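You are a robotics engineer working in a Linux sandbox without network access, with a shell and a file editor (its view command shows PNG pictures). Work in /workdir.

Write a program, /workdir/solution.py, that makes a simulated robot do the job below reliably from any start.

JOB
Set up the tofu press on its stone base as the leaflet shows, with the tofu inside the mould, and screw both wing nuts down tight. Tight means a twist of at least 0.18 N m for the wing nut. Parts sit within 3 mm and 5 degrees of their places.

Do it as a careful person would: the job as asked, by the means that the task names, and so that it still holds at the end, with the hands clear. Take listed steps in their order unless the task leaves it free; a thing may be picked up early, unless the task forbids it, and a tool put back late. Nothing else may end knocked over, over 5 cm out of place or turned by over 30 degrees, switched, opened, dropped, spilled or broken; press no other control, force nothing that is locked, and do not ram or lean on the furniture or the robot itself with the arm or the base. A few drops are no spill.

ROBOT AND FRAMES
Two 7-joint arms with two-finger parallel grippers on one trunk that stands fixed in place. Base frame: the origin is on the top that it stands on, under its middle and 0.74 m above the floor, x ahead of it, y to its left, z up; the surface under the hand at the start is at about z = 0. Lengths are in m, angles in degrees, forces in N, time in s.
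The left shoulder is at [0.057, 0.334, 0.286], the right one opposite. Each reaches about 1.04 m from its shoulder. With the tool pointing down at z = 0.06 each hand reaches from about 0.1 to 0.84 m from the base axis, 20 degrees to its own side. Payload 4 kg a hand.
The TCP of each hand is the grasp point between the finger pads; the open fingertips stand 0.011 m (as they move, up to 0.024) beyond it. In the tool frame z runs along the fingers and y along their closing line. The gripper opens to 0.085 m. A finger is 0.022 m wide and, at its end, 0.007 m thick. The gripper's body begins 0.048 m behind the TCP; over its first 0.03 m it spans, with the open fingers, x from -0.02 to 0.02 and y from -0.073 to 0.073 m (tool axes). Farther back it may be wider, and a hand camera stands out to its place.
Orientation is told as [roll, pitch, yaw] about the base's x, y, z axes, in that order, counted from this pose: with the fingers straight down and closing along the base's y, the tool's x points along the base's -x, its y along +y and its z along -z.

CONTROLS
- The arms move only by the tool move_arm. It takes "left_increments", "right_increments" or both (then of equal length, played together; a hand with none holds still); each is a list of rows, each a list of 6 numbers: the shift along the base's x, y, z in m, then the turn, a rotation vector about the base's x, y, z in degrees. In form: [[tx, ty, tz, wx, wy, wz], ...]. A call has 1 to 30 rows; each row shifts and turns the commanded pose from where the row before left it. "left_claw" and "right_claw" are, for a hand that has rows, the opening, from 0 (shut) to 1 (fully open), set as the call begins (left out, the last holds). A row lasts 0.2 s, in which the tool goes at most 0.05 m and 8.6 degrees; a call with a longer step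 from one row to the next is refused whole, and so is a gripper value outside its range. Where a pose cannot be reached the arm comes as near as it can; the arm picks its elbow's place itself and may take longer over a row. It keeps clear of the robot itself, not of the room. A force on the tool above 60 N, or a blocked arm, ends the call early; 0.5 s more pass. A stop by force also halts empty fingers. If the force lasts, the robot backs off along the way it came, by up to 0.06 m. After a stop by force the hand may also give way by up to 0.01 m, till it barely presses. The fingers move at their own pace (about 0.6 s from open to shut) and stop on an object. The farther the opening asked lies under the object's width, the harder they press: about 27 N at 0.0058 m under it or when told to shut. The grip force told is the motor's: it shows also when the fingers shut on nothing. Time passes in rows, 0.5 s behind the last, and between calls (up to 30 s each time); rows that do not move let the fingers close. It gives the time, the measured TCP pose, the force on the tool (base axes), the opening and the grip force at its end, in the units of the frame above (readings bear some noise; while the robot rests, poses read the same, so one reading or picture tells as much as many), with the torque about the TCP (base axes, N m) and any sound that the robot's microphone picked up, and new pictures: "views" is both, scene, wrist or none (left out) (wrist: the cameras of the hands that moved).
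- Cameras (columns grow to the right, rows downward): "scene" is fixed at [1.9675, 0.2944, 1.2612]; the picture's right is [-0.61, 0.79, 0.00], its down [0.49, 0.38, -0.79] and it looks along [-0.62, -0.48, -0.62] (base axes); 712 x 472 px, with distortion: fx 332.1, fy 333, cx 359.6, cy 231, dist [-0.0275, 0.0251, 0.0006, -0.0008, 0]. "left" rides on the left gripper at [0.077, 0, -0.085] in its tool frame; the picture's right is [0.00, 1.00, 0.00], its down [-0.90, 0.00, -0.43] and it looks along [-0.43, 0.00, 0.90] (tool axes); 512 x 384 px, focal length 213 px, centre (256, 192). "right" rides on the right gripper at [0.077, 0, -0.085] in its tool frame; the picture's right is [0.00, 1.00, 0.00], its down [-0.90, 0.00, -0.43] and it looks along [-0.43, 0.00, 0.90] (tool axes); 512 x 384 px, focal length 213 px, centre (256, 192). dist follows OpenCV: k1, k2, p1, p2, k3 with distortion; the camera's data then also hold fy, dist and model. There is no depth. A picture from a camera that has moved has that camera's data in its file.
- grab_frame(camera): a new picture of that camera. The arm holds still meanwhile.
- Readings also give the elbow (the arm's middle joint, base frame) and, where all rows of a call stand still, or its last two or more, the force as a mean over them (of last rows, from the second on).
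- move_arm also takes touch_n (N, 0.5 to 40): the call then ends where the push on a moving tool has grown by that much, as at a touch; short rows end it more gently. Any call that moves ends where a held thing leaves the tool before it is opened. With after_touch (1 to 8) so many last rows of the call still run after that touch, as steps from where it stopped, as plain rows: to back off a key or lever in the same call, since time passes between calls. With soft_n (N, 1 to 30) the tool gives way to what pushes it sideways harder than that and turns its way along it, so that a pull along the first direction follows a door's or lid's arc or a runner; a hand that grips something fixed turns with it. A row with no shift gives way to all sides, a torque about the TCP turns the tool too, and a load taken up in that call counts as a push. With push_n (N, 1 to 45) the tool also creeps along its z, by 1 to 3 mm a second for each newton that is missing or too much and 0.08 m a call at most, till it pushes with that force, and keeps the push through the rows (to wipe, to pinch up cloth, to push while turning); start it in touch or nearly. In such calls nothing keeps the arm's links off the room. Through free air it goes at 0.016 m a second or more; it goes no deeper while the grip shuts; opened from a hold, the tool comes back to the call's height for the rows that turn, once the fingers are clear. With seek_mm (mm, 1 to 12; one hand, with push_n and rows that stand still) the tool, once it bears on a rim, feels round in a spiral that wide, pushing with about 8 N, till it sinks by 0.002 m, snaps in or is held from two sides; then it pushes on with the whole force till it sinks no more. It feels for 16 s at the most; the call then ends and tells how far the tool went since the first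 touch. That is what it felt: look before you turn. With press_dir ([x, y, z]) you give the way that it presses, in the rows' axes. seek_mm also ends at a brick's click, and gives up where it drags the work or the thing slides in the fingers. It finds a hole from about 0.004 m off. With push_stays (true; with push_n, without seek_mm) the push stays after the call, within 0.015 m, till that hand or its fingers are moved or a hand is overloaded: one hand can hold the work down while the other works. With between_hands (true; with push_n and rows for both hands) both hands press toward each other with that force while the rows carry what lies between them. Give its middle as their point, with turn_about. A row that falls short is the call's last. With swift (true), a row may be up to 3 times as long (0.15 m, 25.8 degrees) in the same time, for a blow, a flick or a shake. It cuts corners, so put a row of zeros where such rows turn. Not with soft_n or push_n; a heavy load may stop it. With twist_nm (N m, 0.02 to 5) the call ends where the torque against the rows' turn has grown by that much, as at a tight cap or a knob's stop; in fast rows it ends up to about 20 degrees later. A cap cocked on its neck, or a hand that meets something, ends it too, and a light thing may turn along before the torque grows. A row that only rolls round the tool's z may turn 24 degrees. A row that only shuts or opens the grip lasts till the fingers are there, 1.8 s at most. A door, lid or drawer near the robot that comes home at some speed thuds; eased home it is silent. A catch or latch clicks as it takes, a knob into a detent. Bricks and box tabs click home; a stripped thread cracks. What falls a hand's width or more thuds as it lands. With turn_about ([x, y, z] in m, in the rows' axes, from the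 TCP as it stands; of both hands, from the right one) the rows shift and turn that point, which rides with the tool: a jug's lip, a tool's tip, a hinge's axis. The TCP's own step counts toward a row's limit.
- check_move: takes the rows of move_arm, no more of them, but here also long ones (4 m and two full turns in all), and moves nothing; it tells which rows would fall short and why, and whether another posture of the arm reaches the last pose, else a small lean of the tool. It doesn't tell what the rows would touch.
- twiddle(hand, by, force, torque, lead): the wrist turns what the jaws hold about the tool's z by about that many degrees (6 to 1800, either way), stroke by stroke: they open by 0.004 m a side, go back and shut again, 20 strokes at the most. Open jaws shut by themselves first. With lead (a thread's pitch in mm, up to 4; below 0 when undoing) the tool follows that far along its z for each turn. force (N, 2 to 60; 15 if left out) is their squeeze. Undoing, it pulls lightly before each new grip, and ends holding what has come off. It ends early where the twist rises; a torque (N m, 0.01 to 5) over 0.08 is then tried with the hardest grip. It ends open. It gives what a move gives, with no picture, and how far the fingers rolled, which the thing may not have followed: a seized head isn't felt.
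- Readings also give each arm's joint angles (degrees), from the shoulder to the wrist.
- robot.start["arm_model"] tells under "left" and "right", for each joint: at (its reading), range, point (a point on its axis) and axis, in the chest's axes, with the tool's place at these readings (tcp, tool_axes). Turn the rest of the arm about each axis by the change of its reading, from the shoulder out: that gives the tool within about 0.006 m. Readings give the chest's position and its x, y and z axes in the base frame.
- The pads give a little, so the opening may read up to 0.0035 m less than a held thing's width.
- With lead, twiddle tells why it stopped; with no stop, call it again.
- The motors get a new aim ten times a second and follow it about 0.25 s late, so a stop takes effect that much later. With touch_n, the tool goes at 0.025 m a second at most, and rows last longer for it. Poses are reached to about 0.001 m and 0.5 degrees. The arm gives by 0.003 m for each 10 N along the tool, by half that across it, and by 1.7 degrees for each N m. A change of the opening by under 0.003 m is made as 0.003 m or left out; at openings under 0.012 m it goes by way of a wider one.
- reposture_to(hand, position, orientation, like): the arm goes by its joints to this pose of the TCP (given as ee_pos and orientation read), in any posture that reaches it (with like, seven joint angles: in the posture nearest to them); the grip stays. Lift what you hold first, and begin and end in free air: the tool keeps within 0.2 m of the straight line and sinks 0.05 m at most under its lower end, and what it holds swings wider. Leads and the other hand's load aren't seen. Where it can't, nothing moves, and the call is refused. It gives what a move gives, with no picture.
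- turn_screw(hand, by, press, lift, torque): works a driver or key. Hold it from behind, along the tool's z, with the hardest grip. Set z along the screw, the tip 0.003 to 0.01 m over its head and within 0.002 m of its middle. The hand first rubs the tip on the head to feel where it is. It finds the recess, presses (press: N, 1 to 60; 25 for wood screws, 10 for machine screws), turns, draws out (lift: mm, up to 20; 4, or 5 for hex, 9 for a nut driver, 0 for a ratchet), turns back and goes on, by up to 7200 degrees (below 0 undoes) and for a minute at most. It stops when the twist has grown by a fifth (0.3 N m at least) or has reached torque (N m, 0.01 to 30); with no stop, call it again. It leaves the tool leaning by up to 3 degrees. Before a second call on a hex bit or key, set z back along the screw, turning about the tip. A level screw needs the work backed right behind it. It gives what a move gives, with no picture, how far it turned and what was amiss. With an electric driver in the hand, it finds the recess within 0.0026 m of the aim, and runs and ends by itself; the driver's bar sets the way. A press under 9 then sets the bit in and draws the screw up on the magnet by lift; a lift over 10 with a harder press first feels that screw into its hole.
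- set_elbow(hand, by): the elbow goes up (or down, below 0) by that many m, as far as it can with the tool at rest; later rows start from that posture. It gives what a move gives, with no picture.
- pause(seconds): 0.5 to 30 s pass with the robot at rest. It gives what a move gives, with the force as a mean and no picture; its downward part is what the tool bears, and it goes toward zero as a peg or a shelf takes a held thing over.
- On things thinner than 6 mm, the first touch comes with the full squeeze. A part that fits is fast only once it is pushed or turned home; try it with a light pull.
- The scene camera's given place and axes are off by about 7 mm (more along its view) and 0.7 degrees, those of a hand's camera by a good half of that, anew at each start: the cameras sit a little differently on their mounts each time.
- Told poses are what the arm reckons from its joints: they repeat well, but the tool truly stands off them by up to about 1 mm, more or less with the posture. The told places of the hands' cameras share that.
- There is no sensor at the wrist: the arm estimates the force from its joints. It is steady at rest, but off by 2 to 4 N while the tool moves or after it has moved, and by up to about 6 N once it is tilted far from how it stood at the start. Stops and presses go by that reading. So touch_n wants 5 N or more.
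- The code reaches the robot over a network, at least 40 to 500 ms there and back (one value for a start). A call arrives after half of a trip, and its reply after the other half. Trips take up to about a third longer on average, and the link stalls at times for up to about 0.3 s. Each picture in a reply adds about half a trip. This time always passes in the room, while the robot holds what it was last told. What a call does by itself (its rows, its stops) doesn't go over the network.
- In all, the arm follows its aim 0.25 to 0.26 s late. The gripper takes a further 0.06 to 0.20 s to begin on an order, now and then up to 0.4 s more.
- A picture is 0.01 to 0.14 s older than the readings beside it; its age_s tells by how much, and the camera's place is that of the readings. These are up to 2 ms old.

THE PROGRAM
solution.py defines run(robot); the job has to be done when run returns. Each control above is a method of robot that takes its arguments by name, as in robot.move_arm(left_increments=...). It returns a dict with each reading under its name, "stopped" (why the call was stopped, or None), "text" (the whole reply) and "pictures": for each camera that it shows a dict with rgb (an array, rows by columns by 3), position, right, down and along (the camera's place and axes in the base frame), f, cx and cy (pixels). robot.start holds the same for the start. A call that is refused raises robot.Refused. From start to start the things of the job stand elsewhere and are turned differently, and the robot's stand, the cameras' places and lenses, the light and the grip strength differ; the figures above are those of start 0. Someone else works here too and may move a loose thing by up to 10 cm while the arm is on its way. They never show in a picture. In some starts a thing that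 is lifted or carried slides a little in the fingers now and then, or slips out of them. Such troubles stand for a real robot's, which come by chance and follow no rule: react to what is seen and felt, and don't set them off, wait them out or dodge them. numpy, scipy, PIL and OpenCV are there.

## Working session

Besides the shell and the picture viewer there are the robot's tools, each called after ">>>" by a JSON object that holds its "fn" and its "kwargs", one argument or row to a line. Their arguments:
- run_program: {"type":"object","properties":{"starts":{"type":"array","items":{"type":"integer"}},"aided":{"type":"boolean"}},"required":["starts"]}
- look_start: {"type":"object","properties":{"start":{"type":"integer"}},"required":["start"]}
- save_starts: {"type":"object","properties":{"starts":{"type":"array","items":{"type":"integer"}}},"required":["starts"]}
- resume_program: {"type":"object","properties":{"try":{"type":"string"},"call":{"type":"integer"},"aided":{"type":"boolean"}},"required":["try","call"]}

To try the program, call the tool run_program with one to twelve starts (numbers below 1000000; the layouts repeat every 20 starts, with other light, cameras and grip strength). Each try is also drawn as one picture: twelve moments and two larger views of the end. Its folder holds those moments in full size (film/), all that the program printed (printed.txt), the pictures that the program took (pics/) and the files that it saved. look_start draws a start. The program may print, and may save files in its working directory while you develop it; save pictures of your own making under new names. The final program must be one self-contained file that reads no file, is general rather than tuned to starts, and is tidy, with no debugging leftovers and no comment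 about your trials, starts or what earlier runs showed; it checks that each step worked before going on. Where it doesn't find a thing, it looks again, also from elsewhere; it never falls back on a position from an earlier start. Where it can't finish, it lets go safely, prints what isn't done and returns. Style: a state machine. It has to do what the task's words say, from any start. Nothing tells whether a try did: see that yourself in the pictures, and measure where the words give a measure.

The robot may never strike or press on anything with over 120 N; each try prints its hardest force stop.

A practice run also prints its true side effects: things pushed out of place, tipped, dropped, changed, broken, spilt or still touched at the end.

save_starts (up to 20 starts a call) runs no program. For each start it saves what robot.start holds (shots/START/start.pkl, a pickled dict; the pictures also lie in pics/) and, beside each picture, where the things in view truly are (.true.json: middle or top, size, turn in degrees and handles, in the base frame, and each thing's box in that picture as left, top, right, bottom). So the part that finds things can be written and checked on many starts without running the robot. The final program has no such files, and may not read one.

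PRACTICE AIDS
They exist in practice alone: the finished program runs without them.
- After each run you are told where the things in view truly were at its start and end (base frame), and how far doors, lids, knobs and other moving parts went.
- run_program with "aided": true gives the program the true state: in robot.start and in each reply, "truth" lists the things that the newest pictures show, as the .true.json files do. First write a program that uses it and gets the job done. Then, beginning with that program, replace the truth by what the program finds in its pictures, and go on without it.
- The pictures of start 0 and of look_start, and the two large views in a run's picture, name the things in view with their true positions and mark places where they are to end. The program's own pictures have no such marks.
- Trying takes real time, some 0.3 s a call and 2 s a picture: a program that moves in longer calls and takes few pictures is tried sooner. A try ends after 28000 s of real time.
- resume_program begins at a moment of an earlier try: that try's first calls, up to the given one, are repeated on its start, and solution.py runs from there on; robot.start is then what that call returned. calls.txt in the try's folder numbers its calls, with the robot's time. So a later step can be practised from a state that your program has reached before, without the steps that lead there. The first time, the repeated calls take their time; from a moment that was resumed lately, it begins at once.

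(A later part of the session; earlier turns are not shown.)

>>> {"fn": "run_program", "kwargs": {
  "starts": [3,6,8,15,16,17,44,45],
  "aided": true
}}

```text
start 3: the program ran to its end; ended at 1670 s after 1050 calls; force stops 0; side effects: none; picture: runs/035_start3/film.png
truly, at the start (base frame, m): stone press base middle [0.524, 0.03, 0.076], turned 96.0 degrees; drain board middle [0.606, -0.285, 0.019], turned 87.0 degrees; block of tofu middle [0.491, -0.329, 0.023], turned 87.0 degrees; pressing board middle [0.411, -0.325, 0.024], turned 87.0 degrees; round pressure block middle [0.502, -0.188, 0.023], turned -48.0 degrees; press crossbar middle [0.525, 0.4, 0.02], turned -180.0 degrees; long mould board middle [0.54, 0.28, 0.035], turned 90.0 degrees; short mould board middle [0.64, 0.28, 0.035], turned 90.0 degrees; long mould board middle [0.49, 0.28, 0.035], turned 90.0 degrees; short mould board middle [0.59, 0.28, 0.035], turned 90.0 degrees; wing nut middle [0.427, -0.223, 0.014], turned -101.0 degrees; wing nut middle [0.416, 0.238, 0.014], turned 10.0 degrees; mould board tray middle [0.525, 0.315, 0.009], turned 90.0 degrees; tofu press leaflet middle [0.24, 0.02, 0.133], turned 90.0 degrees; tofu tray middle [0.526, -0.281, 0.007], turned 87.0 degrees
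truly, at the end (base frame, m): stone press base middle [0.524, 0.03, 0.076], turned 96.0 degrees; drain board middle [0.524, 0.031, 0.036], turned 96.0 degrees; pressing board middle [0.524, 0.03, 0.093], turned 96.0 degrees; round pressure block middle [0.525, 0.03, 0.102], turned -61.0 degrees; press crossbar middle [0.523, 0.03, 0.127], turned 96.0 degrees; long mould board middle [0.49, 0.027, 0.06], turned 96.0 degrees; short mould board middle [0.518, 0.086, 0.06], turned -173.0 degrees; long mould board middle [0.558, 0.036, 0.06], turned 96.0 degrees; short mould board middle [0.53, -0.023, 0.06], turned -173.0 degrees; wing nut middle [0.512, 0.134, 0.146], turned -159.0 degrees; wing nut middle [0.535, -0.073, 0.146], turned 13.0 degrees; patchwork cloth middle [0.321, 0.583, 0.024], its own corners [[0.318, 0.595, 0.006], [0.35, 0.699, 0.006], [0.291, 0.546, 0.031], [0.352, 0.53, 0.014]], 15% lying open; flat bamboo basket middle [0.345, 0.595, 0.018], turned 90.0 degrees; mould board tray middle [0.525, 0.315, 0.009], turned 90.0 degrees; tofu tray middle [0.526, -0.281, 0.007], turned 87.0 degrees
1050 The press is set up and both nuts are tight.

start 6: the program ran to its end; ended at 874 s after 444 calls; force stops 0; side effects: none; picture: runs/035_start6/film.png
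truly, at the start (base frame, m): stone press base middle [0.468, -0.024, 0.076], turned -92.0 degrees; drain board middle [0.57, -0.316, 0.019], turned 95.0 degrees; block of tofu middle [0.462, -0.375, 0.023], turned 95.0 degrees; pressing board middle [0.381, -0.381, 0.024], turned 95.0 degrees; round pressure block middle [0.467, -0.262, 0.023], turned 90.0 degrees; press crossbar middle [0.547, 0.369, 0.02], turned -175.0 degrees; long mould board middle [0.49, 0.23, 0.035], turned 90.0 degrees; short mould board middle [0.59, 0.23, 0.035], turned 90.0 degrees; long mould board middle [0.44, 0.23, 0.035], turned 90.0 degrees; short mould board middle [0.54, 0.23, 0.035], turned 90.0 degrees; wing nut middle [0.346, -0.295, 0.014], turned 165.0 degrees; wing nut middle [0.383, 0.167, 0.014], turned -29.0 degrees; mould board tray middle [0.475, 0.265, 0.009], turned 90.0 degrees; tofu tray middle [0.49, -0.323, 0.007], turned 95.0 degrees; tofu press leaflet middle [0.199, -0.037, 0.133], turned 89.0 degrees
truly, at the end (base frame, m): stone press base middle [0.468, -0.024, 0.076], turned -92.0 degrees; drain board middle [0.467, -0.024, 0.036], turned 88.0 degrees; block of tofu middle [0.468, -0.023, 0.056], turned 88.0 degrees; pressing board middle [0.381, -0.381, 0.024], turned 95.0 degrees; round pressure block middle [0.467, -0.262, 0.023], turned 90.0 degrees; press crossbar middle [0.547, 0.369, 0.02], turned -175.0 degrees; long mould board middle [0.502, -0.026, 0.06], turned 88.0 degrees; short mould board middle [0.59, 0.23, 0.035], turned 90.0 degrees; long mould board middle [0.433, -0.023, 0.06], turned 88.0 degrees; short mould board middle [0.54, 0.23, 0.035], turned 90.0 degrees; wing nut middle [0.346, -0.295, 0.014], turned 165.0 degrees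; wing nut middle [0.386, 0.166, 0.014], turned -29.0 degrees; patchwork cloth middle [0.27, 0.533, 0.024], its own corners [[0.267, 0.545, 0.006], [0.3, 0.649, 0.006], [0.241, 0.496, 0.031], [0.302, 0.48, 0.014]], 15% lying open; flat bamboo basket middle [0.295, 0.545, 0.018], turned 90.0 degrees; tofu tray middle [0.49, -0.323, 0.007], turned 95.0 degrees; mould board tray middle [0.475, 0.265, 0.009], turned 90.0 degrees
305 long board: the left hand did not reach its goal (out of reach)
316 long board: it is not where it was seen
342 long board: it is not where it was seen
357 long board: it is not where it was seen
372 long board: it is not where it was seen
387 long board: it is not where it was seen
402 long board: it is not where it was seen
427 long board: it is not where it was seen
442 long board: it is not where it was seen
444 Not done: long board, short board, short board, pressing board, block, crossbar, wing nut, wing nut.

start 8: the program ran to its end; ended at 2065 s after 1042 calls; force stops 0; side effects: none; picture: runs/035_start8/film.png
truly, at the start (base frame, m): stone press base middle [0.523, -0.083, 0.076], turned -176.0 degrees; drain board middle [0.617, -0.351, 0.019], turned 88.0 degrees; block of tofu middle [0.503, -0.397, 0.023], turned 88.0 degrees; pressing board middle [0.422, -0.394, 0.024], turned 88.0 degrees; round pressure block middle [0.513, -0.252, 0.023], turned -131.0 degrees; press crossbar middle [0.525, 0.3, 0.02], turned -180.0 degrees; long mould board middle [0.54, 0.18, 0.035], turned 90.0 degrees; short mould board middle [0.64, 0.18, 0.035], turned 90.0 degrees; long mould board middle [0.49, 0.18, 0.035], turned 90.0 degrees; short mould board middle [0.59, 0.18, 0.035], turned 90.0 degrees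; wing nut middle [0.335, -0.337, 0.009], turned -59.0 degrees; wing nut middle [0.396, 0.146, 0.014], turned 176.0 degrees; tofu tray middle [0.537, -0.348, 0.007], turned 88.0 degrees; mould board tray middle [0.525, 0.215, 0.009], turned 90.0 degrees; tofu press leaflet middle [0.241, -0.071, 0.133], turned 89.0 degrees; patchwork cloth middle [0.321, 0.483, 0.024], its own corners [[0.318, 0.495, 0.006], [0.35, 0.599, 0.006], [0.291, 0.446, 0.031], [0.352, 0.43, 0.014]], 15% lying open
truly, at the end (base frame, m): stone press base middle [0.523, -0.083, 0.076], turned -176.0 degrees; drain board middle [0.524, -0.083, 0.036], turned 4.0 degrees; pressing board middle [0.525, -0.083, 0.093], turned -176.0 degrees; round pressure block middle [0.526, -0.082, 0.102], turned -126.0 degrees; press crossbar middle [0.523, -0.083, 0.127], turned -176.0 degrees; long mould board middle [0.522, -0.049, 0.06], turned -176.0 degrees; short mould board middle [0.47, -0.087, 0.06], turned 94.0 degrees; long mould board middle [0.527, -0.117, 0.06], turned -176.0 degrees; short mould board middle [0.58, -0.079, 0.06], turned 94.0 degrees; wing nut middle [0.419, -0.089, 0.146], turned -139.0 degrees; wing nut middle [0.627, -0.076, 0.146], turned 127.0 degrees; patchwork cloth middle [0.321, 0.483, 0.024], its own corners [[0.318, 0.495, 0.006], [0.35, 0.599, 0.006], [0.291, 0.446, 0.031], [0.352, 0.43, 0.014]], 15% lying open; flat bamboo basket middle [0.345, 0.495, 0.018], turned 90.0 degrees; tofu tray middle [0.537, -0.348, 0.007], turned 88.0 degrees; mould board tray middle [0.525, 0.215, 0.009], turned 90.0 degrees
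484 pressing board: it is not where it was seen
608 crossbar: the left hand did not reach its goal (stopped in row 7 (left hand): the held thing left the tool; the commanded pose is now the measured one)
1042 The press is set up and both nuts are tight.

start 15: the program ran to its end; ended at 1628 s after 994 calls; force stops 0; side effects: none; picture: runs/035_start15/film.png
truly, at the start (base frame, m): stone press base middle [0.496, -0.025, 0.076], turned -150.0 degrees; drain board middle [0.563, -0.315, 0.019], turned 95.0 degrees; block of tofu middle [0.456, -0.375, 0.023], turned 95.0 degrees; pressing board middle [0.376, -0.383, 0.024], turned 95.0 degrees; round pressure block middle [0.442, -0.256, 0.023], turned 95.0 degrees; press crossbar middle [0.477, 0.356, 0.02], turned 179.0 degrees; long mould board middle [0.49, 0.236, 0.035], turned 89.0 degrees; short mould board middle [0.59, 0.234, 0.035], turned 89.0 degrees; long mould board middle [0.44, 0.237, 0.035], turned 89.0 degrees; short mould board middle [0.54, 0.235, 0.035], turned 89.0 degrees; wing nut middle [0.269, -0.324, 0.009], turned 148.0 degrees; wing nut middle [0.346, 0.17, 0.014], turned 37.0 degrees; tofu tray middle [0.484, -0.323, 0.007], turned 95.0 degrees; mould board tray middle [0.475, 0.271, 0.009], turned 89.0 degrees; tofu press leaflet middle [0.192, -0.03, 0.133], turned 92.0 degrees
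truly, at the end (base frame, m): stone press base middle [0.495, -0.025, 0.076], turned -150.0 degrees; drain board middle [0.496, -0.025, 0.036], turned 30.0 degrees; pressing board middle [0.496, -0.024, 0.093], turned 30.0 degrees; round pressure block middle [0.496, -0.023, 0.102], turned 122.0 degrees; press crossbar middle [0.495, -0.024, 0.127], turned -150.0 degrees; long mould board middle [0.513, -0.054, 0.06], turned -150.0 degrees; short mould board middle [0.543, 0.003, 0.06], turned 120.0 degrees; long mould board middle [0.478, 0.005, 0.06], turned -150.0 degrees; short mould board middle [0.448, -0.052, 0.06], turned 121.0 degrees; wing nut middle [0.585, 0.028, 0.146], turned 114.0 degrees; wing nut middle [0.406, -0.077, 0.146], turned -48.0 degrees; patchwork cloth middle [0.27, 0.533, 0.024], its own corners [[0.267, 0.545, 0.006], [0.3, 0.649, 0.006], [0.241, 0.496, 0.031], [0.302, 0.48, 0.014]], 15% lying open; flat bamboo basket middle [0.295, 0.545, 0.018], turned 90.0 degrees; tofu tray middle [0.484, -0.323, 0.007], turned 95.0 degrees; mould board tray middle [0.475, 0.271, 0.009], turned 89.0 degrees
438 pressing board: it is not where it was seen
994 The press is set up and both nuts are tight.

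start 16: the program ran to its end; ended at 2396 s after 1498 calls; force stops 0; side effects: none; picture: runs/035_start16/film.png
truly, at the start (base frame, m): stone press base middle [0.467, 0.01, 0.076], turned -156.0 degrees; drain board middle [0.567, -0.27, 0.019], turned 91.0 degrees; block of tofu middle [0.456, -0.321, 0.023], turned 91.0 degrees; pressing board middle [0.375, -0.323, 0.024], turned 91.0 degrees; round pressure block middle [0.451, -0.202, 0.023], turned 91.0 degrees; press crossbar middle [0.494, 0.41, 0.02], turned -15.0 degrees; long mould board middle [0.49, 0.28, 0.035], turned 90.0 degrees; short mould board middle [0.59, 0.28, 0.035], turned 90.0 degrees; long mould board middle [0.44, 0.28, 0.035], turned 90.0 degrees; short mould board middle [0.54, 0.28, 0.035], turned 90.0 degrees; wing nut middle [0.343, -0.218, 0.014], turned -180.0 degrees; wing nut middle [0.358, 0.304, 0.014], turned -104.0 degrees; mould board tray middle [0.475, 0.315, 0.009], turned 90.0 degrees; tofu press leaflet middle [0.192, 0.02, 0.133], turned 88.0 degrees; tofu tray middle [0.487, -0.271, 0.007], turned 91.0 degrees
truly, at the end (base frame, m): stone press base middle [0.467, 0.01, 0.076], turned -156.0 degrees; drain board middle [0.468, 0.01, 0.036], turned 24.0 degrees; pressing board middle [0.468, 0.009, 0.093], turned 24.0 degrees; round pressure block middle [0.469, 0.009, 0.102], turned 92.0 degrees; press crossbar middle [0.468, 0.01, 0.128], turned 24.0 degrees; long mould board middle [0.454, 0.04, 0.06], turned -156.0 degrees; short mould board middle [0.517, 0.032, 0.06], turned 114.0 degrees; long mould board middle [0.481, -0.022, 0.06], turned 24.0 degrees; short mould board middle [0.418, -0.014, 0.06], turned 114.0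 degrees; wing nut middle [0.343, -0.218, 0.014], turned -180.0 degrees; wing nut middle [0.415, -0.489, 0.008], turned -16.0 degrees; patchwork cloth middle [0.27, 0.583, 0.024], its own corners [[0.267, 0.595, 0.006], [0.3, 0.699, 0.006], [0.241, 0.546, 0.031], [0.302, 0.53, 0.014]], 15% lying open; flat bamboo basket middle [0.295, 0.595, 0.018], turned 90.0 degrees; mould board tray middle [0.475, 0.315, 0.009], turned 90.0 degrees; tofu tray middle [0.487, -0.271, 0.007], turned 91.0 degrees
87 drain board: the press is no longer where it was seen
111 drain board: the press is no longer where it was seen
135 drain board: the press is no longer where it was seen
160 drain board: the press is no longer where it was seen
191 drain board: the press is no longer where it was seen
216 drain board: the press is no longer where it was seen
241 drain board: the press is no longer where it was seen
266 drain board: the press is no longer where it was seen
339 tofu: the press is no longer where it was seen
400 long board: the left hand did not reach its goal (stopped in row 5 (left hand): the held thing left the tool; the commanded pose is now the measured one)
449 long board: the press is no longer where it was seen
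472 long board: the press is no longer where it was seen
578 long board: the press is no longer where it was seen
607 long board: the press is no longer where it was seen
846 pressing board: the press is no longer where it was seen
851 pressing board: the right hand did not reach its goal (stopped in row 29 (right hand): the held thing left the tool; the commanded pose is now the measured one)
886 pressing board: the press is no longer where it was seen
907 pressing board: it is not seen between the fingers
918 pressing board: it is not seen between the fingers
1017 block: the press is no longer where it was seen
1049 block: the press is no longer where it was seen
1134 crossbar: the press is no longer where it was seen
1242 crossbar: the left hand did not reach its goal (out of reach)
1429 wing nut: the press is no longer where it was seen
1443 wing nut: the right hand did not reach its goal (stopped in row 6 (right hand): the held thing left the tool; the commanded pose is now the measured one)
1460 wing nut: no grip is free
1466 wing nut: no grip is free
1472 wing nut: no grip is free
1478 wing nut: no grip is free
1484 wing nut: no grip is free
1490 wing nut: no grip is free
1496 wing nut: no grip is free
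1498 Not done: wing nut, wing nut.

start 17: the program ran to its end; ended at 1668 s after 994 calls; force stops 0; side effects: none; picture: runs/035_start17/film.png
truly, at the start (base frame, m): stone press base middle [0.566, 0.017, 0.076], turned 56.0 degrees; drain board middle [0.611, -0.284, 0.019], turned 91.0 degrees; block of tofu middle [0.5, -0.336, 0.023], turned 91.0 degrees; pressing board middle [0.419, -0.337, 0.024], turned 91.0 degrees; round pressure block middle [0.495, -0.216, 0.023], turned 91.0 degrees; press crossbar middle [0.525, 0.4, 0.02], turned -180.0 degrees; long mould board middle [0.54, 0.28, 0.035], turned 90.0 degrees; short mould board middle [0.64, 0.28, 0.035], turned 90.0 degrees; long mould board middle [0.49, 0.28, 0.035], turned 90.0 degrees; short mould board middle [0.59, 0.28, 0.035], turned 90.0 degrees; wing nut middle [0.417, -0.217, 0.017], turned 91.0 degrees; wing nut middle [0.398, 0.206, 0.014], turned 132.0 degrees; tofu press leaflet middle [0.242, 0.03, 0.133], turned 88.0 degrees; tofu tray middle [0.531, -0.285, 0.007], turned 91.0 degrees; mould board tray middle [0.525, 0.315, 0.009], turned 90.0 degrees
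truly, at the end (base frame, m): stone press base middle [0.566, 0.017, 0.076], turned 56.0 degrees; drain board middle [0.567, 0.016, 0.036], turned 55.0 degrees; block of tofu middle [0.566, 0.016, 0.056], turned 55.0 degrees; pressing board middle [0.566, 0.016, 0.093], turned 55.0 degrees; round pressure block middle [0.566, 0.016, 0.102], turned 84.0 degrees; press crossbar middle [0.567, 0.017, 0.127], turned -125.0 degrees; long mould board middle [0.595, -0.003, 0.06], turned 55.0 degrees; short mould board middle [0.535, -0.029, 0.06], turned 145.0 degrees; long mould board middle [0.539, 0.035, 0.06], turned 55.0 degrees; short mould board middle [0.598, 0.061, 0.06], turned 145.0 degrees; wing nut middle [0.625, 0.103, 0.146], turned 54.0 degrees; wing nut middle [0.507, -0.069, 0.146], turned 98.0 degrees; patchwork cloth middle [0.32, 0.583, 0.024], its own corners [[0.317, 0.595, 0.006], [0.35, 0.699, 0.006], [0.291, 0.547, 0.031], [0.352, 0.53, 0.014]], 15% lying open; flat bamboo basket middle [0.345, 0.595, 0.018], turned 90.0 degrees; mould board tray middle [0.525, 0.315, 0.009], turned 90.0 degrees; tofu tray middle [0.531, -0.285, 0.007], turned 91.0 degrees
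73 drain board: the fingers met something
994 The press is set up and both nuts are tight.

start 44: the program ran to its end; ended at 1797 s after 1123 calls; force stops 0; side effects: none; picture: runs/035_start44/film.png
truly, at the start (base frame, m): stone press base middle [0.513, -0.023, 0.076], turned 168.0 degrees; drain board middle [0.57, -0.319, 0.019], turned 92.0 degrees; block of tofu middle [0.459, -0.372, 0.023], turned 92.0 degrees; pressing board middle [0.378, -0.374, 0.024], turned 92.0 degrees; round pressure block middle [0.453, -0.252, 0.023], turned 92.0 degrees; press crossbar middle [0.475, 0.35, 0.02], turned -180.0 degrees; long mould board middle [0.49, 0.23, 0.035], turned 90.0 degrees; short mould board middle [0.59, 0.23, 0.035], turned 90.0 degrees; long mould board middle [0.44, 0.23, 0.035], turned 90.0 degrees; short mould board middle [0.54, 0.23, 0.035], turned 90.0 degrees; wing nut middle [0.258, -0.3, 0.009], turned -87.0 degrees; wing nut middle [0.34, 0.16, 0.014], turned 29.0 degrees; mould board tray middle [0.475, 0.265, 0.009], turned 90.0 degrees; tofu tray middle [0.49, -0.321, 0.007], turned 92.0 degrees; tofu press leaflet middle [0.184, 0.001, 0.133], turned 93.0 degrees
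truly, at the end (base frame, m): stone press base middle [0.513, -0.023, 0.076], turned 168.0 degrees; drain board middle [0.513, -0.024, 0.036], turned 168.0 degrees; pressing board middle [0.513, -0.024, 0.093], turned 168.0 degrees; round pressure block middle [0.514, -0.023, 0.102], turned 63.0 degrees; press crossbar middle [0.513, -0.024, 0.127], turned 168.0 degrees; long mould board middle [0.506, -0.058, 0.06], turned 168.0 degrees; short mould board middle [0.459, -0.013, 0.06], turned 78.0 degrees; long mould board middle [0.52, 0.009, 0.06], turned 168.0 degrees; short mould board middle [0.566, -0.037, 0.06], turned 78.0 degrees; wing nut middle [0.412, -0.001, 0.146], turned 173.0 degrees; wing nut middle [0.615, -0.045, 0.146], turned -26.0 degrees; patchwork cloth middle [0.27, 0.533, 0.024], its own corners [[0.267, 0.545, 0.006], [0.3, 0.649, 0.006], [0.241, 0.496, 0.031], [0.302, 0.48, 0.014]], 15% lying open; flat bamboo basket middle [0.295, 0.545, 0.018], turned 90.0 degrees; tofu tray middle [0.49, -0.321, 0.007], turned 92.0 degrees; mould board tray middle [0.481, 0.265, 0.009], turned 91.0 degrees
79 drain board: the right hand did not reach its goal (stopped in row 13 (right hand): the held thing left the tool; the commanded pose is now the measured one)
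1123 The press is set up and both nuts are tight.

start 45: the program ran to its end; ended at 1555 s after 963 calls; force stops 0; side effects: none; picture: runs/035_start45/film.png
truly, at the start (base frame, m): stone press base middle [0.512, 0.013, 0.076], turned -166.0 degrees; drain board middle [0.603, -0.258, 0.019], turned 102.0 degrees; block of tofu middle [0.504, -0.33, 0.023], turned 102.0 degrees; pressing board middle [0.296, -0.265, 0.019], turned -168.0 degrees; round pressure block middle [0.476, -0.214, 0.023], turned 102.0 degrees; press crossbar middle [0.525, 0.4, 0.02], turned -180.0 degrees; long mould board middle [0.54, 0.28, 0.035], turned 90.0 degrees; short mould board middle [0.64, 0.28, 0.035], turned 90.0 degrees; long mould board middle [0.49, 0.28, 0.035], turned 90.0 degrees; short mould board middle [0.59, 0.28, 0.035], turned 90.0 degrees; wing nut middle [0.407, -0.197, 0.014], turned 117.0 degrees; wing nut middle [0.298, 0.286, 0.009], turned 40.0 degrees; mould board tray middle [0.525, 0.315, 0.009], turned 90.0 degrees; tofu press leaflet middle [0.24, 0.02, 0.133], turned 90.0 degrees; tofu tray middle [0.525, -0.275, 0.007], turned 102.0 degrees; patchwork cloth middle [0.32, 0.583, 0.024], its own corners [[0.317, 0.595, 0.006], [0.35, 0.699, 0.006], [0.291, 0.547, 0.031], [0.352, 0.53, 0.014]], 15% lying open
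truly, at the end (base frame, m): stone press base middle [0.512, 0.013, 0.076], turned -166.0 degrees; drain board middle [0.513, 0.012, 0.036], turned -166.0 degrees; pressing board middle [0.514, 0.013, 0.093], turned -166.0 degrees; round pressure block middle [0.513, 0.013, 0.102], turned 115.0 degrees; press crossbar middle [0.513, 0.013, 0.127], turned -166.0 degrees; long mould board middle [0.505, 0.046, 0.06], turned -166.0 degrees; short mould board middle [0.46, -0.001, 0.06], turned 104.0 degrees; long mould board middle [0.521, -0.02, 0.06], turned -166.0 degrees; short mould board middle [0.566, 0.025, 0.06], turned 104.0 degrees; wing nut middle [0.613, 0.038, 0.146], turned 93.0 degrees; wing nut middle [0.411, -0.012, 0.146], turned 34.0 degrees; patchwork cloth middle [0.32, 0.583, 0.024], its own corners [[0.317, 0.595, 0.006], [0.35, 0.699, 0.006], [0.291, 0.547, 0.031], [0.352, 0.53, 0.014]], 15% lying open; flat bamboo basket middle [0.345, 0.595, 0.018], turned 90.0 degrees; mould board tray middle [0.525, 0.315, 0.009], turned 90.0 degrees; tofu tray middle [0.525, -0.275, 0.007], turned 102.0 degrees
963 The press is set up and both nuts are tight.
```

```bash
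cd /workdir && ls && wc -l src/*.py && ./s 035 200 14
```

```text
X
build.sh
d
dev
n
pics
runs
s
shots
solution.py
src
start0
v
  184 src/a_geom.py
  127 src/b_models.py
  197 src/c_vision.py
  147 src/d_search.py
  164 src/e_arm.py
  161 src/f_bench.py
  147 src/g_parts.py
  266 src/h_pilot.py
  527 src/i_job.py
 1920 total
== 035_start3 11 insp, 3 chk, 1 unt, 2 rise, 4 slid, 0 nudge, blocked: longb:11 cross:17 cross:20 wingn:9 wingn:9  1 fin
1050 The press is set up and both nuts are tight.
== 035_start6 3 insp, 0 chk, 1 unt, 1 rise, 1 slid, 0 nudge, blocked: longb:5 longb:4  1 fin
 305 long board: the left hand did not reach its goal (out of reach)
 316 long board: it is not where it was seen
 342 long board: it is not where it was seen
 357 long board: it is not where it was seen
 372 long board: it is not where it was seen
 387 long board: it is not where it was seen
 402 long board: it is not where it was seen
 427 long board: it is not where it was seen
 442 long board: it is not where it was seen
 444 Not done: long board, short board, short board, pressing board, block, crossbar, wing nut, wing nut.
== 035_start8 11 insp, 3 chk, 2 unt, 2 rise, 3 slid, 0 nudge, blocked:  1 fin
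 484 pressing board: it is not where it was seen
 608 crossbar: the left hand did not reach its goal (stopped in row 7 (left hand): the held thing left the tool; the commanded pose is now the measured one)
1042 The press is set up and both nuts are tight.
== 035_start15 11 insp, 3 chk, 2 unt, 3 rise, 3 slid, 0 nudge, blocked: cross:7  1 fin
 438 pressing board: it is not where it was seen
 994 The press is set up and both nuts are tight.
== 035_start16 9 insp, 2 chk, 1 unt, 1 rise, 16 slid, 7 nudge, blocked: cross:33 cross:33 wingn:11  1 fin
 87 drain board: the press is no longer where it was seen
 111 drain board: the press is no longer where it was seen
 135 drain board: the press is no longer where it was seen
 160 drain board: the press is no longer where it was seen
 191 drain board: the press is no longer where it was seen
 216 drain board: the press is no longer where it was seen
 241 drain board: the press is no longer where it was seen
 266 drain board: the press is no longer where it was seen
 339 tofu: the press is no longer where it was seen
 400 long board: the left hand did not reach its goal (stopped in row 5 (left hand): the held thing left the tool; the commanded pose is now the measured one)
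 449 long board: the press is no longer where it was seen
 472 long board: the press is no longer where it was seen
 578 long board: the press is no longer where it was seen
 607 long board: the press is no longer where it was seen
== 035_start17 11 insp, 0 chk, 2 unt, 2 rise, 0 slid, 1 nudge, blocked:  1 fin
 73 drain board: the fingers met something
 994 The press is set up and both nuts are tight.
== 035_start44 11 insp, 0 chk, 1 unt, 1 rise, 4 slid, 1 nudge, blocked: short:27 short:27 short:28 short:27 press:7 wingn:24  1 fin
 79 SOUND heard: thud
 79 drain board: the right hand did not reach its goal (stopped in row 13 (right hand): the held thing left the tool; the commanded pose is now the measured one)
1123 The press is set up and both nuts are tight.
== 035_start45 11 insp, 0 chk, 1 unt, 1 rise, 2 slid, 0 nudge, blocked:  1 fin
 963 The press is set up and both nuts are tight.
```

```bash
cd /workdir; cat s n X build.sh
```

```text
#!/bin/bash
# ./s RUN : one-line summaries of troubles per start
for d in $(ls -d /workdir/runs/$1_* | sort -V); do echo "== $(basename $d) $(grep -ac INSPECT $d/notes.txt) insp, $(grep -ac check: $d/notes.txt) chk, $(grep -ac UNTANGLE $d/notes.txt) unt, $(grep -ac RISE $d/notes.txt) rise, $(grep -ac ' slides ' $d/notes.txt) slid, $(grep -ac ' nudge ' $d/notes.txt) nudge, blocked: $(awk '/^ *[0-9]+ lower/{k=$3$4} /BLOCKED/{gsub(/[^a-z]/,"",k); printf "%s:%d ",substr(k,1,5),$3}' $d/notes.txt) $(grep -a -c 'finish' $d/notes.txt) fin"; grep -aE "PRINT|SOUND|DROPPED|Error" $d/notes.txt | sed -E 's/ +/ /g; s/PRINT //' | cut -c1-${2:-110} | head -${3:-8}; grep -a -A22 Traceback $d/printed.txt | tail -3; done
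#!/bin/bash
# ./n run [from to] [grep -v pattern]: compact notes
d=$(ls -d /workdir/runs/$1* | tail -1)
awk -v a=${2:-0} -v b=${3:-99999} '$1+0>=a && $1+0<=b' $d/notes.txt | sed -E "s/ +/ /g; s/\[ /[/g; s/ \]/]/g; s/\['//; s/'\]//" | grep -Ev "${4:-^$}" | cut -c1-170
next_part|carry|release|inspect |plan [a-z]|pick [a-z]|examine [a-z]|recover|screw|try_again|lower 
#!/bin/sh
# ./build.sh dbg -> with notes and logs ; ./build.sh -> clean final program
cd /workdir
if [ "$1" = dbg ]; then cat src/*.py $2 dev/dbg.py > solution.py; else python dev/strip.py; fi
python -c "import solution"
```

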